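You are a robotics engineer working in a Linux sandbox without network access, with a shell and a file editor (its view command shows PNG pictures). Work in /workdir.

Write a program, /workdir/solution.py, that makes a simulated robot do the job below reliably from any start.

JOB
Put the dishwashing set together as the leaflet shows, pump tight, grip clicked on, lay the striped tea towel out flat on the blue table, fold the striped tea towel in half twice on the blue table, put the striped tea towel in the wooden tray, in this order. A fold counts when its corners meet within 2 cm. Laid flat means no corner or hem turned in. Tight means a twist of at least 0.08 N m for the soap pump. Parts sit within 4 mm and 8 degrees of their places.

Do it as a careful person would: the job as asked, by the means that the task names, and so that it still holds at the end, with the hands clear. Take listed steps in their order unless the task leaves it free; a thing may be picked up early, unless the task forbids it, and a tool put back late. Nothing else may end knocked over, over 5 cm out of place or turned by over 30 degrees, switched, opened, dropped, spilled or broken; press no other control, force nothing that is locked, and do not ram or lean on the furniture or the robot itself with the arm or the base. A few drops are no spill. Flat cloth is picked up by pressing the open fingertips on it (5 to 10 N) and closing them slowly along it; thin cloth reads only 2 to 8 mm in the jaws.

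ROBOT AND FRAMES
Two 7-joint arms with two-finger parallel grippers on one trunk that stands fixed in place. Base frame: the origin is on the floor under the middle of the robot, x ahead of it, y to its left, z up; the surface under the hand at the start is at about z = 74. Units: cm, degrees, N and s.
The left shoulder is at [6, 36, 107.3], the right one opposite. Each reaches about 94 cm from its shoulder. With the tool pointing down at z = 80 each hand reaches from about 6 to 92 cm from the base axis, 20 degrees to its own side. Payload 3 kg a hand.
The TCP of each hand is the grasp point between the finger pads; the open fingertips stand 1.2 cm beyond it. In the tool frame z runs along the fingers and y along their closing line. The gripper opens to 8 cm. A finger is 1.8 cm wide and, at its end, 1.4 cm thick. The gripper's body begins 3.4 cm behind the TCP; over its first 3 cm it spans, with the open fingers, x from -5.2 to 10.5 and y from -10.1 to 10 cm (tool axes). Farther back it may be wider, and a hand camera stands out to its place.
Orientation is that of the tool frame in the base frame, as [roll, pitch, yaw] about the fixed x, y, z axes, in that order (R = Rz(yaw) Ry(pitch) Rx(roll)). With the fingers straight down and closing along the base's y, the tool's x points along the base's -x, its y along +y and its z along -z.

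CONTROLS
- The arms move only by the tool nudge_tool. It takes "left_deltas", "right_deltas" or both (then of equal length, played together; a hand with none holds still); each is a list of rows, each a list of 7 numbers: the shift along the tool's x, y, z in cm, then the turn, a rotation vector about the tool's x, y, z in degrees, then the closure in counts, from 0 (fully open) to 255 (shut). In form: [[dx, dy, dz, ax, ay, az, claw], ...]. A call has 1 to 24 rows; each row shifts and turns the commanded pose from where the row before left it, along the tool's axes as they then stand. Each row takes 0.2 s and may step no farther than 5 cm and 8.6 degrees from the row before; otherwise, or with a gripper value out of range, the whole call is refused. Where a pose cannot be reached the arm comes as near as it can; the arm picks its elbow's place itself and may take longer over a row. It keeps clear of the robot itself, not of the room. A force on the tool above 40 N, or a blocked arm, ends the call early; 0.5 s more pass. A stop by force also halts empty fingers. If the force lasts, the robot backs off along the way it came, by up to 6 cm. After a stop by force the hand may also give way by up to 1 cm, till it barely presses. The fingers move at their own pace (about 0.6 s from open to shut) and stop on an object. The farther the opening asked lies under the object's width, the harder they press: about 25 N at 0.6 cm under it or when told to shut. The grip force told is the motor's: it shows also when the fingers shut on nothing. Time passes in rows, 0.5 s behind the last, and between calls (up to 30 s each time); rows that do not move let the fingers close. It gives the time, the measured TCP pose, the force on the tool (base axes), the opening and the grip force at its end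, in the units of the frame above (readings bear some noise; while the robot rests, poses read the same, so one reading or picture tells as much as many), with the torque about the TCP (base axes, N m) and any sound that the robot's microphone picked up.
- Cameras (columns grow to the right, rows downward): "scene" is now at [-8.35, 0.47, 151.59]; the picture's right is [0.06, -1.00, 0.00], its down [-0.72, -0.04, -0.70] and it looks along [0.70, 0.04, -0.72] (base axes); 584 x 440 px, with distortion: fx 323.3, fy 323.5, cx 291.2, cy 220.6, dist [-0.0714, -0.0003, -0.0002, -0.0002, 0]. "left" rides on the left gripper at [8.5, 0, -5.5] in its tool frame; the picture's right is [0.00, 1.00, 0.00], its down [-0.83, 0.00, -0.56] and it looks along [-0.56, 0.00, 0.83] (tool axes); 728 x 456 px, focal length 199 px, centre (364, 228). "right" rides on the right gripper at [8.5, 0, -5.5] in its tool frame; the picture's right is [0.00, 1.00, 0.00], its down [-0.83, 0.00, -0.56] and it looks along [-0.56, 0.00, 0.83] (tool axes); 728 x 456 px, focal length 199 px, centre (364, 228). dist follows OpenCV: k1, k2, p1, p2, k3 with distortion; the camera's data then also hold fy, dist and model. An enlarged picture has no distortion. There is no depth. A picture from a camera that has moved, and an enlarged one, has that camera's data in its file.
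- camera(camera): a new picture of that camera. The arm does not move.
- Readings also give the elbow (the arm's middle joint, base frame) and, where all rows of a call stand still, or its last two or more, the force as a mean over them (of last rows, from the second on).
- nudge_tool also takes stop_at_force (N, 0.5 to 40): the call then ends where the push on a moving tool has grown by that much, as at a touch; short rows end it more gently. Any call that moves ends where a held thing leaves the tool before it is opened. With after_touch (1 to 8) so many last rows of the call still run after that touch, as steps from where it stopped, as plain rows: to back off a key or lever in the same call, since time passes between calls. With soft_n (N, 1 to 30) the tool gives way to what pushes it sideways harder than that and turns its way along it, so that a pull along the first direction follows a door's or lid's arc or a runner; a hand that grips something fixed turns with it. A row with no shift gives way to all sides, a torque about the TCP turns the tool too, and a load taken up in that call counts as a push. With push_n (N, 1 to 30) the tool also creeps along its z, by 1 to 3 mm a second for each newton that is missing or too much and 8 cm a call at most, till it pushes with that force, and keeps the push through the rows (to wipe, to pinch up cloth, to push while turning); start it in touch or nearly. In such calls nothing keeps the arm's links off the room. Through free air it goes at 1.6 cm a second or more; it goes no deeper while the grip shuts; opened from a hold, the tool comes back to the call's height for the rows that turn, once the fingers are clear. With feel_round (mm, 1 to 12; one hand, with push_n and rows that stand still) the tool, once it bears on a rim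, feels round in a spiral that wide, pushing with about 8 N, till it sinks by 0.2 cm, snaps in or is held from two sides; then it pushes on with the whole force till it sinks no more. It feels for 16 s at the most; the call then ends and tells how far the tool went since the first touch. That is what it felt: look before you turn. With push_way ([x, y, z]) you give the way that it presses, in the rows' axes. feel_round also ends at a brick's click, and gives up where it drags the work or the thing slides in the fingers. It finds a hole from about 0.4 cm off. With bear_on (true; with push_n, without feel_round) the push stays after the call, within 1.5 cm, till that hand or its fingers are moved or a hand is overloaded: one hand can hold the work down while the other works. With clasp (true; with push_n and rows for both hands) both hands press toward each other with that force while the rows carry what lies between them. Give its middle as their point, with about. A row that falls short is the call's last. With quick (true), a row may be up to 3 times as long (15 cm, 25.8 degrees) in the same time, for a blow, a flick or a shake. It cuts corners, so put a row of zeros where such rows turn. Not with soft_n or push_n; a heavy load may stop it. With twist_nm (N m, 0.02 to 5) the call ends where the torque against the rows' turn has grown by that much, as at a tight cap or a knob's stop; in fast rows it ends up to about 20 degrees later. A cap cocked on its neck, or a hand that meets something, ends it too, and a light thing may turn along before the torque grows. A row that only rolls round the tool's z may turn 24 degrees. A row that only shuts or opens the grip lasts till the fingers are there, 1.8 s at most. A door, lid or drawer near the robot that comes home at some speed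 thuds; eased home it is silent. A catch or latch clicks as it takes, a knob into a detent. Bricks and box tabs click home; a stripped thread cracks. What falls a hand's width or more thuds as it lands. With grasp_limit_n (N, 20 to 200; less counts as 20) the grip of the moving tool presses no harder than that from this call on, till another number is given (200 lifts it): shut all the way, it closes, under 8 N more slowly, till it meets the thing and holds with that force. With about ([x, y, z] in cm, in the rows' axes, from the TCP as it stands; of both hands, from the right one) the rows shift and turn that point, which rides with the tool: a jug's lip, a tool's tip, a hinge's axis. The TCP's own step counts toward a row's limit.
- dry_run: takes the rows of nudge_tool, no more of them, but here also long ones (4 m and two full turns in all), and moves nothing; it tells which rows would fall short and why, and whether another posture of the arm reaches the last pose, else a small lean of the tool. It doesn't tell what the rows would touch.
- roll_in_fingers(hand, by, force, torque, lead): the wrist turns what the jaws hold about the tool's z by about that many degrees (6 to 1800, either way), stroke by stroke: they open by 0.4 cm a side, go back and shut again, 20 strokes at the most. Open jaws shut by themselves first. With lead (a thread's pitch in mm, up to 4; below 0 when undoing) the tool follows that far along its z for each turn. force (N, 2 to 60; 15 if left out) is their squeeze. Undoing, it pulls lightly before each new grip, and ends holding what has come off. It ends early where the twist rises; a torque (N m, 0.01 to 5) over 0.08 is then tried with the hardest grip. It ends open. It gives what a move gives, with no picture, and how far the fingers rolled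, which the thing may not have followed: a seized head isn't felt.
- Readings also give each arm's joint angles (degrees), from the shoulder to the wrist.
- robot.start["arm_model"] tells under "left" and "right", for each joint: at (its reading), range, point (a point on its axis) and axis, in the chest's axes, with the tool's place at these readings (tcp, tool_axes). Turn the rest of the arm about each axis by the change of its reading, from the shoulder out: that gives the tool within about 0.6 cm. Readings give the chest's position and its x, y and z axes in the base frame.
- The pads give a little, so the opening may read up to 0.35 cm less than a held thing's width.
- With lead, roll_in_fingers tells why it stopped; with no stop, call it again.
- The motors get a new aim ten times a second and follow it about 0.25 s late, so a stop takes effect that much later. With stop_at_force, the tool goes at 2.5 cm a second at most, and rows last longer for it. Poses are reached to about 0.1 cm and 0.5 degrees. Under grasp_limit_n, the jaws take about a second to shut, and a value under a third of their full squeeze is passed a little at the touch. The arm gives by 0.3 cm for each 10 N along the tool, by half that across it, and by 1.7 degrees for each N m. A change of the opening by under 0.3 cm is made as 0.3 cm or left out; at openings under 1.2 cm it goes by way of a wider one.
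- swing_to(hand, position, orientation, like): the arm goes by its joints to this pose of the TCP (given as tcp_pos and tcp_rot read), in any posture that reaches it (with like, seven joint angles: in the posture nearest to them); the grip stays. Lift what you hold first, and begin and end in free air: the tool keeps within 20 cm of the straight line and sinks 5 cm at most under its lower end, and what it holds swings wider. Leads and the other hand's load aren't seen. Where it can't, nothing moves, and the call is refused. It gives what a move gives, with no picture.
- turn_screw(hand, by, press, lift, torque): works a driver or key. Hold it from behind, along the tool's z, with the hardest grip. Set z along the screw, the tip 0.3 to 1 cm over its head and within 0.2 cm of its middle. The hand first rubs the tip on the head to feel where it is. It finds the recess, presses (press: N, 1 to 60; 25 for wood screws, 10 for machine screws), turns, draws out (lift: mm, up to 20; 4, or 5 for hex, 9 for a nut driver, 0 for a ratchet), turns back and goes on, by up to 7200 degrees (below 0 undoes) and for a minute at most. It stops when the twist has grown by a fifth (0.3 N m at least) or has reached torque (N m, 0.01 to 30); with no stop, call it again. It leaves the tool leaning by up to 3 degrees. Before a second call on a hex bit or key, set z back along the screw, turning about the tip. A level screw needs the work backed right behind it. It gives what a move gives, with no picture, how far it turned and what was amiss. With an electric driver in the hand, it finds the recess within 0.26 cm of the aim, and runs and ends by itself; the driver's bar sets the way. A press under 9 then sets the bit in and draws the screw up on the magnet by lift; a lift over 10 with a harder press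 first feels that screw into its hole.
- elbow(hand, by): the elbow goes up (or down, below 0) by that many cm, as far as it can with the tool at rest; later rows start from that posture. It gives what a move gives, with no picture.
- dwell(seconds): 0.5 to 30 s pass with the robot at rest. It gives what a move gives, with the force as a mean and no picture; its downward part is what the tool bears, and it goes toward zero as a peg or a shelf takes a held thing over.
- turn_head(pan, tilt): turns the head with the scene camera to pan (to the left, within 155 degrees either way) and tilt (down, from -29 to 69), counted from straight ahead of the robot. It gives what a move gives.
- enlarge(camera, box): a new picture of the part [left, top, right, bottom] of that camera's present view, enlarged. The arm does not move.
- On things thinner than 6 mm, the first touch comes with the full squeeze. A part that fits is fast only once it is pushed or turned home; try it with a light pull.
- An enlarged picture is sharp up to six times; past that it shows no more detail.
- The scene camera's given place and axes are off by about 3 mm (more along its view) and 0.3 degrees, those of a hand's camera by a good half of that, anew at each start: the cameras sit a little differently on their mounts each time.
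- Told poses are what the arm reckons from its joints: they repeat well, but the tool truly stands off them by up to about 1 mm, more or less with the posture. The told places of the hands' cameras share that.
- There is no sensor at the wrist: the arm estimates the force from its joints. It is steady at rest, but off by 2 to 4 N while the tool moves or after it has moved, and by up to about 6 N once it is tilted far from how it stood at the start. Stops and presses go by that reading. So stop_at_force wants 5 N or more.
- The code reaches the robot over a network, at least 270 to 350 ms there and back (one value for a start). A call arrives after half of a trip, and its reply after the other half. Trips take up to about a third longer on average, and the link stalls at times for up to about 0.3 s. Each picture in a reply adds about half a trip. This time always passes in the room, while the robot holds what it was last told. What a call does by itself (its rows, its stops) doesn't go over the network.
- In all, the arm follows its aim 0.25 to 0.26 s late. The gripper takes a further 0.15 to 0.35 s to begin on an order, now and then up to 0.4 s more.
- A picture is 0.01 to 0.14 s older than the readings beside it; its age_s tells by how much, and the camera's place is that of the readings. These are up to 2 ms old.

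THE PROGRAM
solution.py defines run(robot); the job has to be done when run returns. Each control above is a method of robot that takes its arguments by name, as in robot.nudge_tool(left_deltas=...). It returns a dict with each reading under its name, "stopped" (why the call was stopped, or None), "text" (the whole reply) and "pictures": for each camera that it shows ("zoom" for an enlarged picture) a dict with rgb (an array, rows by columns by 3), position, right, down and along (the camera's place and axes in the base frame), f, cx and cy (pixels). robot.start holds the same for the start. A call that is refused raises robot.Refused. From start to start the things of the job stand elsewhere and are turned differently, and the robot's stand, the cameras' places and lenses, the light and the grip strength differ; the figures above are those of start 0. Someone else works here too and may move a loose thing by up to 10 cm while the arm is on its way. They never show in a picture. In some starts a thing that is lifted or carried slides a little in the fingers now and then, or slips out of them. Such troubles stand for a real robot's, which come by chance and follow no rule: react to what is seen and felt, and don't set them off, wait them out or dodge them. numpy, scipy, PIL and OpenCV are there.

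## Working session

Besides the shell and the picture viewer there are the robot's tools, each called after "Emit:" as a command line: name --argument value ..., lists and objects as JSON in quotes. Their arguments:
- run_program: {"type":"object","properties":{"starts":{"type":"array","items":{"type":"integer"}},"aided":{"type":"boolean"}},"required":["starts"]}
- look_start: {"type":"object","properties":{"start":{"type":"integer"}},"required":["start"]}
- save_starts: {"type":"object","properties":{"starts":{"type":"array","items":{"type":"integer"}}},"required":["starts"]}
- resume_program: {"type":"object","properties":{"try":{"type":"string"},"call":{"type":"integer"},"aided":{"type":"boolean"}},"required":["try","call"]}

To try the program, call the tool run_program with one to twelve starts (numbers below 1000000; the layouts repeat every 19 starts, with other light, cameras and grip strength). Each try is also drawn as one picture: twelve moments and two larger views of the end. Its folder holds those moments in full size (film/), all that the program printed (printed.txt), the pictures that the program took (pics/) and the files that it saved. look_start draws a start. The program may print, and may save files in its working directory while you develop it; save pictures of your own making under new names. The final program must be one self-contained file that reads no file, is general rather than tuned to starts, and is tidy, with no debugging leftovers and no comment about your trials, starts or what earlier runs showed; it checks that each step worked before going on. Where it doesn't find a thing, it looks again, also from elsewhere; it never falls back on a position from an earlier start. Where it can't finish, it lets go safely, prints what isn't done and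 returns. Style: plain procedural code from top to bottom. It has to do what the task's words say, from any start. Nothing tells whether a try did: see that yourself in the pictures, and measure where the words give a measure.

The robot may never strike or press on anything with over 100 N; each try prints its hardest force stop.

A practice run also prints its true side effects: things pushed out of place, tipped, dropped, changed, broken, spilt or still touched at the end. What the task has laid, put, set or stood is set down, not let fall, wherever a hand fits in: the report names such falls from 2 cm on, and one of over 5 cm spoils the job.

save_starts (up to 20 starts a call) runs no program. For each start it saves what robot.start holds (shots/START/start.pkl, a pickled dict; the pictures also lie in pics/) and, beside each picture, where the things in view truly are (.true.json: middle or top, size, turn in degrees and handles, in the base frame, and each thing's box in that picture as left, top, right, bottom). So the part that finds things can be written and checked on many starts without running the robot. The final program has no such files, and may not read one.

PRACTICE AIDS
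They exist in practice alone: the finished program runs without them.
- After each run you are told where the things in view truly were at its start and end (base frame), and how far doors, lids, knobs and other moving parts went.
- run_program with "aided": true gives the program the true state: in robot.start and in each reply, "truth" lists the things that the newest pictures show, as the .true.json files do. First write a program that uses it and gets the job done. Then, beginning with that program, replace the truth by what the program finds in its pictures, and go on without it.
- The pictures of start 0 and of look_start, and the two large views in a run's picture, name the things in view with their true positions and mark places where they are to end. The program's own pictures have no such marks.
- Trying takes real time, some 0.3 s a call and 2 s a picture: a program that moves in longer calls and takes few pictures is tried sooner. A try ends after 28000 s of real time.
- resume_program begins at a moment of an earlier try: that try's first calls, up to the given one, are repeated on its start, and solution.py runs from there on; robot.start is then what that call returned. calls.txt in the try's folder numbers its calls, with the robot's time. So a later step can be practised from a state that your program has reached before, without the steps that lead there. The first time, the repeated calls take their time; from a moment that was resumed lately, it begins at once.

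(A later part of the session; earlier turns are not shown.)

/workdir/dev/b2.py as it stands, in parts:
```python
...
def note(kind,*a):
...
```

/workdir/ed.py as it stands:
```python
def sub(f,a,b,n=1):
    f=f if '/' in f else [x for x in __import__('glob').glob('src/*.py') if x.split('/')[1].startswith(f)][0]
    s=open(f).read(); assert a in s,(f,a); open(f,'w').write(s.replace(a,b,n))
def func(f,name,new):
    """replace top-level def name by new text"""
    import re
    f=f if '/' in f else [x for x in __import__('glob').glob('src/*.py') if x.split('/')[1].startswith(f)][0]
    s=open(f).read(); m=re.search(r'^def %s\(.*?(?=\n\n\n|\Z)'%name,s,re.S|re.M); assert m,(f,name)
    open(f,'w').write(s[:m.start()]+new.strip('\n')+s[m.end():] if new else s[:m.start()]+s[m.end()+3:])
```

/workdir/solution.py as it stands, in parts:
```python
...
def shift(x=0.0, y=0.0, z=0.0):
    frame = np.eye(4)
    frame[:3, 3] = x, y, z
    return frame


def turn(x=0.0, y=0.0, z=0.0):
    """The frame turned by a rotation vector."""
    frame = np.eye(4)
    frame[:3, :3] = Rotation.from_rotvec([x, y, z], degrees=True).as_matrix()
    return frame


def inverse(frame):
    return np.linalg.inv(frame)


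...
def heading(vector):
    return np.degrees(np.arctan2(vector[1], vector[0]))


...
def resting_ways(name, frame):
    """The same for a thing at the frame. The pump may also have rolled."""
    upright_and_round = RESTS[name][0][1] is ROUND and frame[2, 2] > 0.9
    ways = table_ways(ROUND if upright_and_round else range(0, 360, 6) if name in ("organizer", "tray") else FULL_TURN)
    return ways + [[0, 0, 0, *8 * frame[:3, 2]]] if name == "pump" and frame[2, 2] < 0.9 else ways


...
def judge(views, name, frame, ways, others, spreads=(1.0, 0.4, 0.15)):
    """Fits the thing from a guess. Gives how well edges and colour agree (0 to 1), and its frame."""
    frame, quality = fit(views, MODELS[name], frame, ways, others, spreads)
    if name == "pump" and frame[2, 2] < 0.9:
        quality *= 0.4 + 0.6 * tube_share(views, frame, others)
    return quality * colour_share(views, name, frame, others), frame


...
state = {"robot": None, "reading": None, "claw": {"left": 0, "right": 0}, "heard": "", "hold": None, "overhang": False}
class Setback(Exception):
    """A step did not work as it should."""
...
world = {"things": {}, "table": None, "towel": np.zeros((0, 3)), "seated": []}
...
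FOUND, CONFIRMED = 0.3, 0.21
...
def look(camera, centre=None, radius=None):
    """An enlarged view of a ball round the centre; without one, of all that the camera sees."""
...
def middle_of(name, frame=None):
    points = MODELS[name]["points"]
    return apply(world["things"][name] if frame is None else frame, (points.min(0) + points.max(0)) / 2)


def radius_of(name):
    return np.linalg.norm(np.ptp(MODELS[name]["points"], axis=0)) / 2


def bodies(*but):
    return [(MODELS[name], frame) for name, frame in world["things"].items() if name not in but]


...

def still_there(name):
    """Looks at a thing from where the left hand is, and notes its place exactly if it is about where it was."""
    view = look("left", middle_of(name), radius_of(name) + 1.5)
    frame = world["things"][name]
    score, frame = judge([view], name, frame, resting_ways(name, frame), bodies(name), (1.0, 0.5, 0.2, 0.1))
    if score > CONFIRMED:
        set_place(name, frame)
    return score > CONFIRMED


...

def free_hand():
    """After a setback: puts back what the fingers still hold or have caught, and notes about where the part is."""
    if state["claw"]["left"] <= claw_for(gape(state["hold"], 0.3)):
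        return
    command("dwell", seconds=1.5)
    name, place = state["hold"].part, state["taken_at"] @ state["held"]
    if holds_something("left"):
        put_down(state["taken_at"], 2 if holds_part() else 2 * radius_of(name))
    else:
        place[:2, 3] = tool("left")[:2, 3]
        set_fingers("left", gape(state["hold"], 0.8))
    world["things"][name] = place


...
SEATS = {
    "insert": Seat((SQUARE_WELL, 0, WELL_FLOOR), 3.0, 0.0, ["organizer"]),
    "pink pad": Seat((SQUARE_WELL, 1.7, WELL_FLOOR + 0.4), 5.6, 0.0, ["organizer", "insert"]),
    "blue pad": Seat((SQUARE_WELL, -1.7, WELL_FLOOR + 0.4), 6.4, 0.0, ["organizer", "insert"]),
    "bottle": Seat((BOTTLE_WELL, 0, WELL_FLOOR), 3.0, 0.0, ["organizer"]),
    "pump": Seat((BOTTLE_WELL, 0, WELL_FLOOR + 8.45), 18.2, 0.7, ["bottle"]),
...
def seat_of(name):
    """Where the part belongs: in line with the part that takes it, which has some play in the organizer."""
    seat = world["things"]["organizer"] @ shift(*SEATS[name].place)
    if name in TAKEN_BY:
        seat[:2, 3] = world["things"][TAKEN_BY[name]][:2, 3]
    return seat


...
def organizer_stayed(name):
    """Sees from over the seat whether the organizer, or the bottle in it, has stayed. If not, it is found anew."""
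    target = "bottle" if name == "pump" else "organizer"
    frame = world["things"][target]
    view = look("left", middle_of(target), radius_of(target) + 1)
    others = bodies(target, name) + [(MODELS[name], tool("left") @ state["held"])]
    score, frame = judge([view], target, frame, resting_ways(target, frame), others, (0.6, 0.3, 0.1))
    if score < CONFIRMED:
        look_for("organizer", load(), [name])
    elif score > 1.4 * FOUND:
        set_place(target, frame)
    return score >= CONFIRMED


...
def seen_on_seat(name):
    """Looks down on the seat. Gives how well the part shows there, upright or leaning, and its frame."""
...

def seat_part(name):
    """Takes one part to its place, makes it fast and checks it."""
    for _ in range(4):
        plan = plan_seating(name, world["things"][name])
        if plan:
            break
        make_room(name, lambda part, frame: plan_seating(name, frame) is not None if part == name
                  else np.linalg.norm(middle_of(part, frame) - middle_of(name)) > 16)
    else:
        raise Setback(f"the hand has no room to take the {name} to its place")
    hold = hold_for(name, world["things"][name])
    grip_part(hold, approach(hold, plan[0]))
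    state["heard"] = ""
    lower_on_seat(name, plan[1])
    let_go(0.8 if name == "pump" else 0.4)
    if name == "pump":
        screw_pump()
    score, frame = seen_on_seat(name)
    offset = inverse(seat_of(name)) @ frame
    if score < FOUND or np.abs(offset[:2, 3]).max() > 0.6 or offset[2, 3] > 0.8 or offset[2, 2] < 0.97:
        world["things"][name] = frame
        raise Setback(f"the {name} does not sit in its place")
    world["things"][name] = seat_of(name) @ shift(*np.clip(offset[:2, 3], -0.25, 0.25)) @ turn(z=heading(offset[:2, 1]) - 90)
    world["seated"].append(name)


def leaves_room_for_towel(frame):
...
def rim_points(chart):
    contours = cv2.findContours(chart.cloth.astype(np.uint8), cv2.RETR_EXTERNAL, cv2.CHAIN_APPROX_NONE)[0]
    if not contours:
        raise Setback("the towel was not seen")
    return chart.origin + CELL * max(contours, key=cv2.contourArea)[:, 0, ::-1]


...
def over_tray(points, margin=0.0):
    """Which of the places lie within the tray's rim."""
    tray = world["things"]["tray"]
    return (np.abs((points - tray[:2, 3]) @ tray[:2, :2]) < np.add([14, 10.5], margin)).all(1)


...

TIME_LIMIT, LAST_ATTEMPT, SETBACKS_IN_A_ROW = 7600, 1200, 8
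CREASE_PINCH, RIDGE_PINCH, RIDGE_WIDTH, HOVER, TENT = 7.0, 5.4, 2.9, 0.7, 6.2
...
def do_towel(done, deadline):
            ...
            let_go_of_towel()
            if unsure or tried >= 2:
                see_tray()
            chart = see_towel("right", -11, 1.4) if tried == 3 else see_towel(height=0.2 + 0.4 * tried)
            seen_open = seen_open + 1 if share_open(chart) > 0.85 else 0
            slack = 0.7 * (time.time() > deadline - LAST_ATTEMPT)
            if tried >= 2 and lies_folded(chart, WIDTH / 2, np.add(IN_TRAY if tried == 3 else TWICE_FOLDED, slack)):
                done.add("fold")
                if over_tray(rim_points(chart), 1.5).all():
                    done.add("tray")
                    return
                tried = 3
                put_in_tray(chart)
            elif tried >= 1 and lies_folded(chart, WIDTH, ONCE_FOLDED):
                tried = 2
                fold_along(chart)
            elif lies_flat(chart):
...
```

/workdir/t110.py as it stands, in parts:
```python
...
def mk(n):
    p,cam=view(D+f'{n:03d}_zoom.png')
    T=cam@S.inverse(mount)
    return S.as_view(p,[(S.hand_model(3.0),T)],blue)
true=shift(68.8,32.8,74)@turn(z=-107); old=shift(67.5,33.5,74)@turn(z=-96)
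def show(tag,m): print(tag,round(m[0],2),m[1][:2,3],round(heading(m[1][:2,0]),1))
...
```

View /workdir/m106.png

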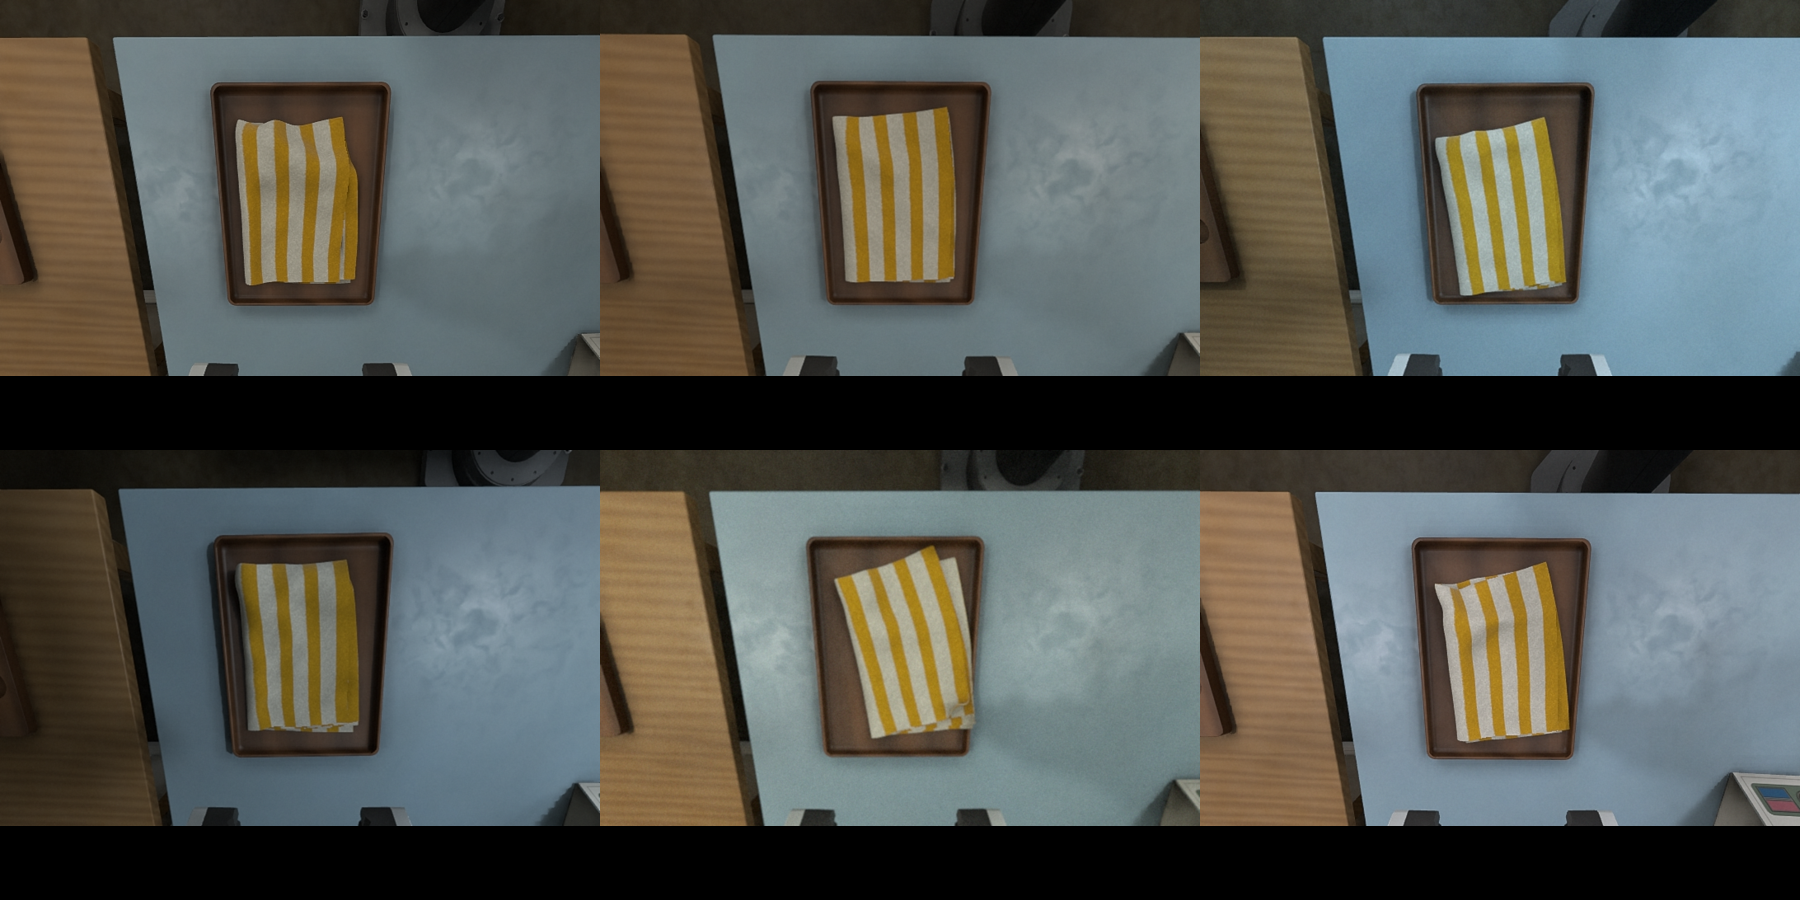

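```bash
cd /workdir; python - <<'E'
from ed import *
sub('g','''def still_there(name):
    """Looks at a thing from where the left hand is, and notes its place exactly if it is about where it was."""
    view = look("left", middle_of(name), radius_of(name) + 1.5)
    frame = world["things"][name]
    score, frame = judge([view], name, frame, resting_ways(name, frame), bodies(name), (1.0, 0.5, 0.2, 0.1))
''','''def refit(view, name, others, spreads):
    """Fits a thing from where it was. A weak match may be a near miss, so a clearly better one round there counts instead."""
    frame = world["things"][name]
    ways = resting_ways(name, frame)
    match = judge([view], name, frame, ways, others, spreads)
    if match[0] > 1.4 * FOUND:
        return match
    guesses = [shift(x, y) @ frame for x, y in ((0, 0), (1.5, 0), (-1.5, 0), (0, 1.5), (0, -1.5))]
    rival = max((judge([view], name, guess, ways, others, (2.0, 1.0, 0.5, 0.2, 0.1)) for guess in guesses), key=lambda match: match[0])
    return rival if rival[0] > max(match[0] + 0.2, 1.4 * FOUND) else match


def still_there(name):
    """Looks at a thing from where the left hand is, and notes its place exactly if it is about where it was."""
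    view = look("left", middle_of(name), radius_of(name) + 1.5)
    score, frame = refit(view, name, bodies(name), (1.0, 0.5, 0.2, 0.1))
''')
sub('h','''    frame = world["things"][target]
    view = look("left", middle_of(target)''','''    view = look("left", middle_of(target)''')
sub('h','''judge([view], target, frame, resting_ways(target, frame), others, (0.6, 0.3, 0.1))''','''refit(view, target, others, (0.6, 0.3, 0.1))''')
sub('h','''    score, frame = seen_on_seat(name)
    offset = inverse(seat_of(name)) @ frame
    if score < FOUND or np.abs(offset[:2, 3]).max() > 0.6 or offset[2, 3] > 0.8 or offset[2, 2] < 0.97:
        world["things"][name] = frame
        raise Setback(f"the {name} does not sit in its place")
    world["things"][name] = seat_of(name) @ shift(*np.clip(offset[:2, 3], -0.25, 0.25)) @ turn(z=heading(offset[:2, 1]) - 90)
    world["seated"].append(name)
    note("seated", name)
''','''    if not sits_in_place(name):
        raise Setback(f"the {name} does not sit in its place")
''')
sub('h','''def seat_part(name):''','''def sits_in_place(name):
    """Looks whether the part sits on its seat, and notes where it is."""
    score, frame = seen_on_seat(name)
    offset = inverse(seat_of(name)) @ frame
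    if score < FOUND or np.abs(offset[:2, 3]).max() > 0.6 or offset[2, 3] > 0.8 or offset[2, 2] < 0.97:
        world["things"][name] = frame
        return False
    world["things"][name] = seat_of(name) @ shift(*np.clip(offset[:2, 3], -0.25, 0.25)) @ turn(z=heading(offset[:2, 1]) - 90)
    world["seated"].append(name)
    note("seated", name)
    return True


def slid_into_place(name):
    """Whether a part that needs no fastening has left the fingers over its seat, and sits there now."""
    loose = name in SEATS and name not in ("pump", "brush grip")
    return loose and np.linalg.norm(world["things"][name][:2, 3] - seat_of(name)[:2, 3]) < 2.5 and sits_in_place(name)


def seat_part(name):''')
sub('h','''                free_hand()
                if not still_there''','''                free_hand()
                if slid_into_place(hold.part):
                    return None
                if not still_there''')
sub('k','over_tray(rim_points(chart), 1.5)','over_tray(rim_points(chart), 0.5)')
sub('k','= 7600, 1200, 8','= 25000, 1200, 12')
E
python final.py; cp solution.py solution_final.py
cat >> t110.py <<'E'
print('refit')
for n in (113,117,122,168,172):
    v=mk(n)
    for tag,g in (('old',old),('off',true@shift(y=-1.6))):
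        world['things']['organizer']=g; show(f'{n} {tag}',S.refit(v,'organizer',[],(1.0,0.5,0.2,0.1)))
E
timeout 60 python t110.py | sed -n '/refit/,$p'
cat >> solution.py <<'E'


_run, _command, _refit, _sits = run, command, refit, sits_in_place
class Cap(BaseException): pass
def run(robot):
    global command, refit, sits_in_place, do_towel
    if "truth" not in robot.start:
        return _run(robot)
    t0 = time.time()
    def command(name, **a):
        if time.time() - t0 > 19 * 60: raise Cap
        return _command(name, **a)
    def refit(view, name, others, spreads):
        f = world["things"][name]; m = _refit(view, name, others, spreads)
        d = np.linalg.norm(m[1][:2, 3] - f[:2, 3])
        if d > 0.6 or m[0] < 0.3: print("refit", name, round(m[0], 2), round(d, 2))
        return m
    def sits_in_place(name):
        ok = _sits(name); print("sits", name, ok, state["reading"]["t"], round(time.time() - t0)); return ok
    def do_towel(done, deadline): print("assembled")
    try: _run(robot)
    except Cap: print("cap")
E
python -m py_compile solution.py
```

```text
unused local likely_places scored
undefined set()
2250 lines; longest 139
duplicates []
refit
113 old 0.63 [68.98 32.69] -106.9
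113 off 0.63 [68.97 32.67] -106.9
117 old 0.65 [68.99 32.65] -106.9
117 off 0.64 [68.98 32.65] -106.9
122 old 0.66 [68.99 32.65] -106.9
122 off 0.63 [68.97 32.64] -106.9
168 old 0.61 [68.97 32.63] -106.8
168 off 0.63 [68.95 32.62] -106.9
172 old 0.63 [68.96 32.62] -106.8
172 off 0.64 [68.97 32.65] -106.8
```

```bash
cd /workdir; sed -i 's/> 19 \* 60: raise Cap/> 23 * 60: raise Cap/' solution.py; grep -n "raise Cap" solution.py
```

```text
2260:        if time.time() - t0 > 23 * 60: raise Cap
```

Emit:
run_program --starts '[110,100,107,105]' --aided true

```text
start 110: the program ran to its end; ended at 783 s after 327 calls; force stops 0; side effects: none; picture: runs/071_start110/film.png
truly, at the start (base frame, cm): stoneware organizer middle [67.5, 33.5, 75.5], turned -96.0 degrees; drain insert middle [43.7, 37.1, 76.3], turned 177.0 degrees; scouring pad middle [42.6, 43.6, 76.5], turned 3.0 degrees; scouring pad middle [47.6, 6.7, 76.5], turned -93.0 degrees; amber soap bottle middle [69.5, 3.9, 79.1], turned -62.0 degrees; brush cup middle [48.1, 19.1, 75.4], turned -27.0 degrees; dish soap cake middle [64.9, 11.9, 74.6], turned 83.0 degrees; pot brush head middle [40.5, 11.7, 76.3], turned -6.0 degrees; soap pump middle [56.8, 46.8, 76.2], turned 25.0 degrees; pot brush grip middle [49.9, 29.9, 75.8], turned 3.0 degrees; striped tea towel middle [55.6, -11.1, 76.5], its own corners [[59.8, -13.2, 74.1], [66.1, -4.3, 74.7], [54.6, -3.0, 75.3], [48.7, -18.8, 74.2]], 20% lying open; blue table top [64.9, 0.0, 74.0], turned -90.0 degrees; tray top [55.0, -37.0, 74.5], turned -90.0 degrees; pump stand middle [54.3, 41.0, 78.2], turned -69.0 degrees; leaflet middle [84.7, 28.0, 87.3], turned -90.0 degrees; wooden tray middle [55.0, -37.0, 75.1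], turned -90.0 degrees
truly, at the end (base frame, cm): stoneware organizer middle [66.1, 44.8, 75.5], turned -84.0 degrees; drain insert middle [66.7, 38.5, 77.3], turned 96.0 degrees; scouring pad middle [65.0, 38.3, 77.9], turned -83.0 degrees; scouring pad middle [68.5, 38.4, 77.9], turned -86.0 degrees; amber soap bottle middle [65.4, 52.4, 80.1], turned 127.0 degrees; brush cup middle [48.1, 19.1, 75.4], turned -27.0 degrees; dish soap cake middle [41.6, -1.8, 74.6], turned 83.0 degrees; pot brush head middle [41.7, 51.9, 76.3], turned -6.0 degrees; soap pump middle [64.5, 52.1, 82.4], turned -69.0 degrees; pot brush grip middle [63.5, 10.2, 75.8], turned 2.0 degrees; striped tea towel middle [55.6, -11.1, 76.5], its own corners [[59.8, -13.2, 74.1], [66.1, -4.3, 74.7], [54.6, -3.0, 75.3], [48.7, -18.8, 74.2]], 20% lying open; blue table top [64.9, 0.0, 74.0], turned -90.0 degrees; tray top [55.0, -37.0, 74.5], turned -90.0 degrees; leaflet middle [85.4, 27.7, 87.3], turned -90.0 degrees; pump stand middle [58.2, 40.0, 78.2], turned -74.0 degrees
refit organizer 0.71 1.6
sits insert False 284.6 472
Setback: the insert does not sit in its place
sits insert True 287.2 475
sits pink pad True 343.8 560
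sits blue pad True 380.1 607
sits bottle True 409.0 645
sits pump True 572.6 885
cap

start 100: the program ran to its end; ended at 547 s after 255 calls; force stops 0; side effects: none; picture: runs/071_start100/film.png
truly, at the start (base frame, cm): stoneware organizer middle [61.5, 32.1, 75.5], turned -76.0 degrees; drain insert middle [60.1, 5.3, 76.3], turned 55.0 degrees; scouring pad middle [52.7, 47.8, 76.5], turned -7.0 degrees; scouring pad middle [36.2, 34.3, 76.5], turned 120.0 degrees; amber soap bottle middle [47.6, 30.0, 79.1], turned -81.0 degrees; brush cup middle [45.3, 54.6, 75.4], turned -76.0 degrees; dish soap cake middle [49.4, 11.0, 74.6], turned 120.0 degrees; pot brush head middle [39.0, 2.0, 76.3], turned 55.0 degrees; soap pump middle [46.2, 39.8, 81.5], turned -89.0 degrees; pot brush grip middle [50.8, 20.6, 75.8], turned -172.0 degrees; striped tea towel middle [56.4, -10.0, 76.6], its own corners [[58.9, -8.7, 74.4], [70.2, -6.3, 75.8], [55.7, -4.3, 76.8], [48.8, -19.1, 74.1]], 17% lying open; blue table top [59.9, 0.0, 74.0], turned -90.0 degrees; tray top [50.0, -37.0, 74.5], turned -90.0 degrees; pump stand middle [47.1, 39.8, 78.2], turned -89.0 degrees; wooden tray middle [50.0, -37.0, 75.1], turned -90.0 degrees; leaflet middle [80.2, 28.7, 87.3], turned -90.0 degrees
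truly, at the end (base frame, cm): stoneware organizer middle [63.5, 44.7, 75.5], turned -96.0 degrees; drain insert middle [62.8, 38.3, 77.3], turned 84.0 degrees; scouring pad middle [60.9, 38.5, 77.9], turned 84.0 degrees; scouring pad middle [64.6, 38.0, 77.9], turned 83.0 degrees; amber soap bottle middle [64.3, 52.3, 80.1], turned -63.0 degrees; brush cup middle [63.5, 46.0, 76.4], turned 179.0 degrees; dish soap cake middle [63.6, 46.1, 76.0], turned -86.0 degrees; pot brush head middle [63.5, 46.2, 78.9], turned 8.0 degrees; soap pump middle [63.3, 52.2, 82.4], turned -82.0 degrees; pot brush grip middle [63.5, 46.2, 82.1], turned -168.0 degrees; striped tea towel middle [56.4, -10.0, 76.6], its own corners [[58.9, -8.7, 74.4], [70.2, -6.3, 75.8], [55.7, -4.3, 76.8], [48.8, -19.1, 74.1]], 17% lying open; blue table top [59.9, 0.0, 74.0], turned -90.0 degrees; tray top [50.0, -37.0, 74.5], turned -90.0 degrees; pump stand middle [47.1, 39.8, 78.2], turned -89.0 degrees
sits insert True 121.9 225
sits pink pad True 159.5 283
sits blue pad True 195.6 336
sits bottle True 224.8 378
sits pump True 407.1 658
sits cup True 438.4 709
sits cake True 470.6 753
sits brush head True 505.2 797
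sits brush grip True 537.3 839
assembled
Not done: lay the towel out flat
Not done: fold the towel twice
Not done: put the towel in the tray

start 107: the program ran to its end; ended at 597 s after 282 calls; force stops 0; side effects: none; picture: runs/071_start107/film.png
truly, at the start (base frame, cm): stoneware organizer middle [61.8, 16.5, 75.5], turned -86.0 degrees; drain insert middle [49.4, 4.1, 76.3], turned 112.0 degrees; scouring pad middle [36.9, 23.6, 76.5], turned 180.0 degrees; scouring pad middle [46.5, 34.2, 76.5], turned 15.0 degrees; amber soap bottle middle [36.7, 36.8, 79.1], turned -87.0 degrees; brush cup middle [38.5, 10.1, 75.4], turned 123.0 degrees; dish soap cake middle [51.0, -6.7, 74.6], turned 5.0 degrees; pot brush head middle [43.2, -5.6, 76.3], turned -116.0 degrees; soap pump middle [53.3, 32.8, 76.2], turned 96.0 degrees; pot brush grip middle [58.4, -4.3, 75.8], turned 50.0 degrees; striped tea towel middle [51.1, -22.5, 76.5], its own corners [[53.2, -21.4, 75.0], [64.2, -19.7, 76.9], [46.2, -19.4, 77.3], [41.8, -35.2, 74.5]], 19% lying open; blue table top [59.9, -15.0, 74.0], turned -90.0 degrees; tray top [50.0, -52.0, 74.5], turned -90.0 degrees; pump stand middle [47.7, 24.6, 78.2], turned -86.0 degrees; wooden tray middle [50.0, -52.0, 75.1], turned -90.0 degrees; leaflet middle [78.6, 3.2, 87.3], turned -90.0 degrees
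truly, at the end (base frame, cm): stoneware organizer middle [65.2, 29.3, 75.5], turned -127.0 degrees; drain insert middle [61.4, 24.3, 77.3], turned 53.0 degrees; scouring pad middle [59.9, 25.2, 77.9], turned -127.0 degrees; scouring pad middle [62.6, 23.3, 77.9], turned 53.0 degrees; amber soap bottle middle [69.9, 35.5, 80.1], turned 14.0 degrees; brush cup middle [65.9, 30.2, 76.4], turned -144.0 degrees; dish soap cake middle [65.9, 30.2, 76.0], turned 68.0 degrees; pot brush head middle [65.8, 30.1, 78.9], turned -13.0 degrees; soap pump middle [69.0, 35.8, 82.4], turned -107.0 degrees; pot brush grip middle [65.8, 30.1, 82.1], turned -78.0 degrees; striped tea towel middle [51.1, -22.5, 76.5], its own corners [[53.2, -21.4, 75.0], [64.2, -19.7, 76.9], [46.2, -19.4, 77.3], [41.8, -35.2, 74.5]], 19% lying open; blue table top [59.9, -15.0, 74.0], turned -90.0 degrees; tray top [50.0, -52.0, 74.5], turned -90.0 degrees; wooden tray middle [50.0, -52.0, 75.1], turned -90.0 degrees; post cap middle [53.0, 67.0, 75.1], turned -90.0 degrees
sits insert True 129.2 240
sits pink pad True 163.6 298
sits blue pad True 233.3 399
sits bottle True 262.7 440
sits pump True 431.9 708
sits cup True 466.6 763
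sits cake True 495.9 799
sits brush head True 528.7 838
Setback: the fingers did not get hold of the brush grip
refit brush grip 0.0 0.6
sits brush grip True 584.1 908
assembled
Not done: lay the towel out flat
Not done: fold the towel twice
Not done: put the towel in the tray

start 105: the program ran to its end; ended at 626 s after 285 calls; force stops 0; side effects: none; picture: runs/071_start105/film.png
truly, at the start (base frame, cm): stoneware organizer middle [65.8, 24.6, 75.5], turned -77.0 degrees; drain insert middle [53.7, 24.6, 76.3], turned -87.0 degrees; scouring pad middle [40.5, 53.4, 76.5], turned 92.0 degrees; scouring pad middle [40.5, 29.7, 76.5], turned -40.0 degrees; amber soap bottle middle [40.2, 38.1, 79.1], turned 140.0 degrees; brush cup middle [50.8, 9.9, 75.4], turned 22.0 degrees; dish soap cake middle [67.8, 8.2, 74.6], turned 56.0 degrees; pot brush head middle [42.8, 13.8, 76.3], turned -138.0 degrees; soap pump middle [57.6, 47.7, 76.2], turned 100.0 degrees; pot brush grip middle [41.4, 6.7, 75.8], turned 68.0 degrees; striped tea towel middle [59.6, -10.9, 76.6], its own corners [[61.8, -11.2, 75.4], [73.0, -6.7, 75.2], [60.3, -4.8, 78.3], [48.2, -20.4, 74.1]], 19% lying open; blue table top [64.9, 0.0, 74.0], turned -90.0 degrees; tray top [55.0, -37.0, 74.5], turned -90.0 degrees; pump stand middle [53.4, 43.2, 78.2], turned -115.0 degrees; leaflet middle [84.6, 27.5, 87.3], turned -89.0 degrees; wooden tray middle [55.0, -37.0, 75.1], turned -90.0 degrees
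truly, at the end (base frame, cm): stoneware organizer middle [65.1, 44.6, 75.5], turned -87.0 degrees; drain insert middle [65.4, 38.3, 77.3], turned -87.0 degrees; scouring pad middle [63.7, 38.3, 77.9], turned 94.0 degrees; scouring pad middle [66.9, 38.3, 77.9], turned 94.0 degrees; amber soap bottle middle [64.7, 52.3, 80.1], turned 166.0 degrees; brush cup middle [65.0, 46.1, 76.4], turned -23.0 degrees; dish soap cake middle [65.0, 45.9, 76.0], turned 59.0 degrees; pot brush head middle [64.9, 46.2, 78.9], turned 172.0 degrees; soap pump middle [63.8, 52.0, 82.4], turned -74.0 degrees; pot brush grip middle [64.9, 46.2, 82.1], turned 103.0 degrees; striped tea towel middle [59.6, -10.9, 76.6], its own corners [[61.8, -11.2, 75.4], [73.0, -6.7, 75.2], [60.3, -4.8, 78.3], [48.2, -20.4, 74.1]], 19% lying open; blue table top [64.9, 0.0, 74.0], turned -90.0 degrees; tray top [55.0, -37.0, 74.5], turned -90.0 degrees
sits insert True 180.6 318
sits pink pad True 216.6 374
sits blue pad True 253.3 428
refit bottle 0.42 0.98
sits bottle True 287.6 477
sits pump True 461.2 733
sits cup True 502.6 802
sits cake True 533.5 835
Setback: the fingers did not get hold of the brush head
refit brush head 0.0 1.3
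sits brush head True 587.4 900
sits brush grip True 619.8 946
assembled
Not done: lay the towel out flat
Not done: fold the towel twice
Not done: put the towel in the tray
```

```bash
cd /workdir; cp solution.py solution_071_dev.py; cp solution_final.py solution.py
```

```text
(no output)
```

```bash
cd /workdir; cmp solution.py solution_final.py && echo same; python -c "import solution as S; print(S.TIME_LIMIT, S.run)"; grep -n "truth\|note(\|open(\|Cap\b\|start [0-9]" solution.py | grep -v share_open | head; grep -n "^import\|^from" solution.py; tail -8 solution.py; tail -22 runs/071_start110/calls.txt | tr '\n' ';'
```

```text
same
25000 <function run at 0x7f56e3995a80>
1:import re
2:import time
3:from collections import namedtuple
4:from contextlib import suppress
5:from itertools import combinations
7:import cv2
8:import numpy as np
9:from scipy import ndimage
10:from scipy.spatial import cKDTree
11:from scipy.spatial.transform import Rotation
            free_hand()
        for hand in PARKED:
            stand_back(hand)
    except Setback as setback:
        print("The hands could not be parked:", setback)
    for step, words in STEPS.items():
        if step not in done:
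            print("Not done:", words)
306 687.5 s nudge_tool;307 691.6 s nudge_tool;308 691.8 s enlarge;309 695.3 s dry_run;310 725.6 s dry_run;311 726.0 s dry_run;312 729.2 s nudge_tool;313 729.5 s enlarge;314 730.7 s nudge_tool;315 733.9 s nudge_tool;316 735.8 s nudge_tool;317 737.4 s nudge_tool;318 739.5 s nudge_tool;319 741.7 s nudge_tool;320 743.1 s nudge_tool;321 744.5 s nudge_tool;322 745.7 s nudge_tool;323 748.9 s nudge_tool;324 749.2 s enlarge;325 751.9 s dry_run;326 782.2 s dry_run;327 782.6 s dry_run;
```

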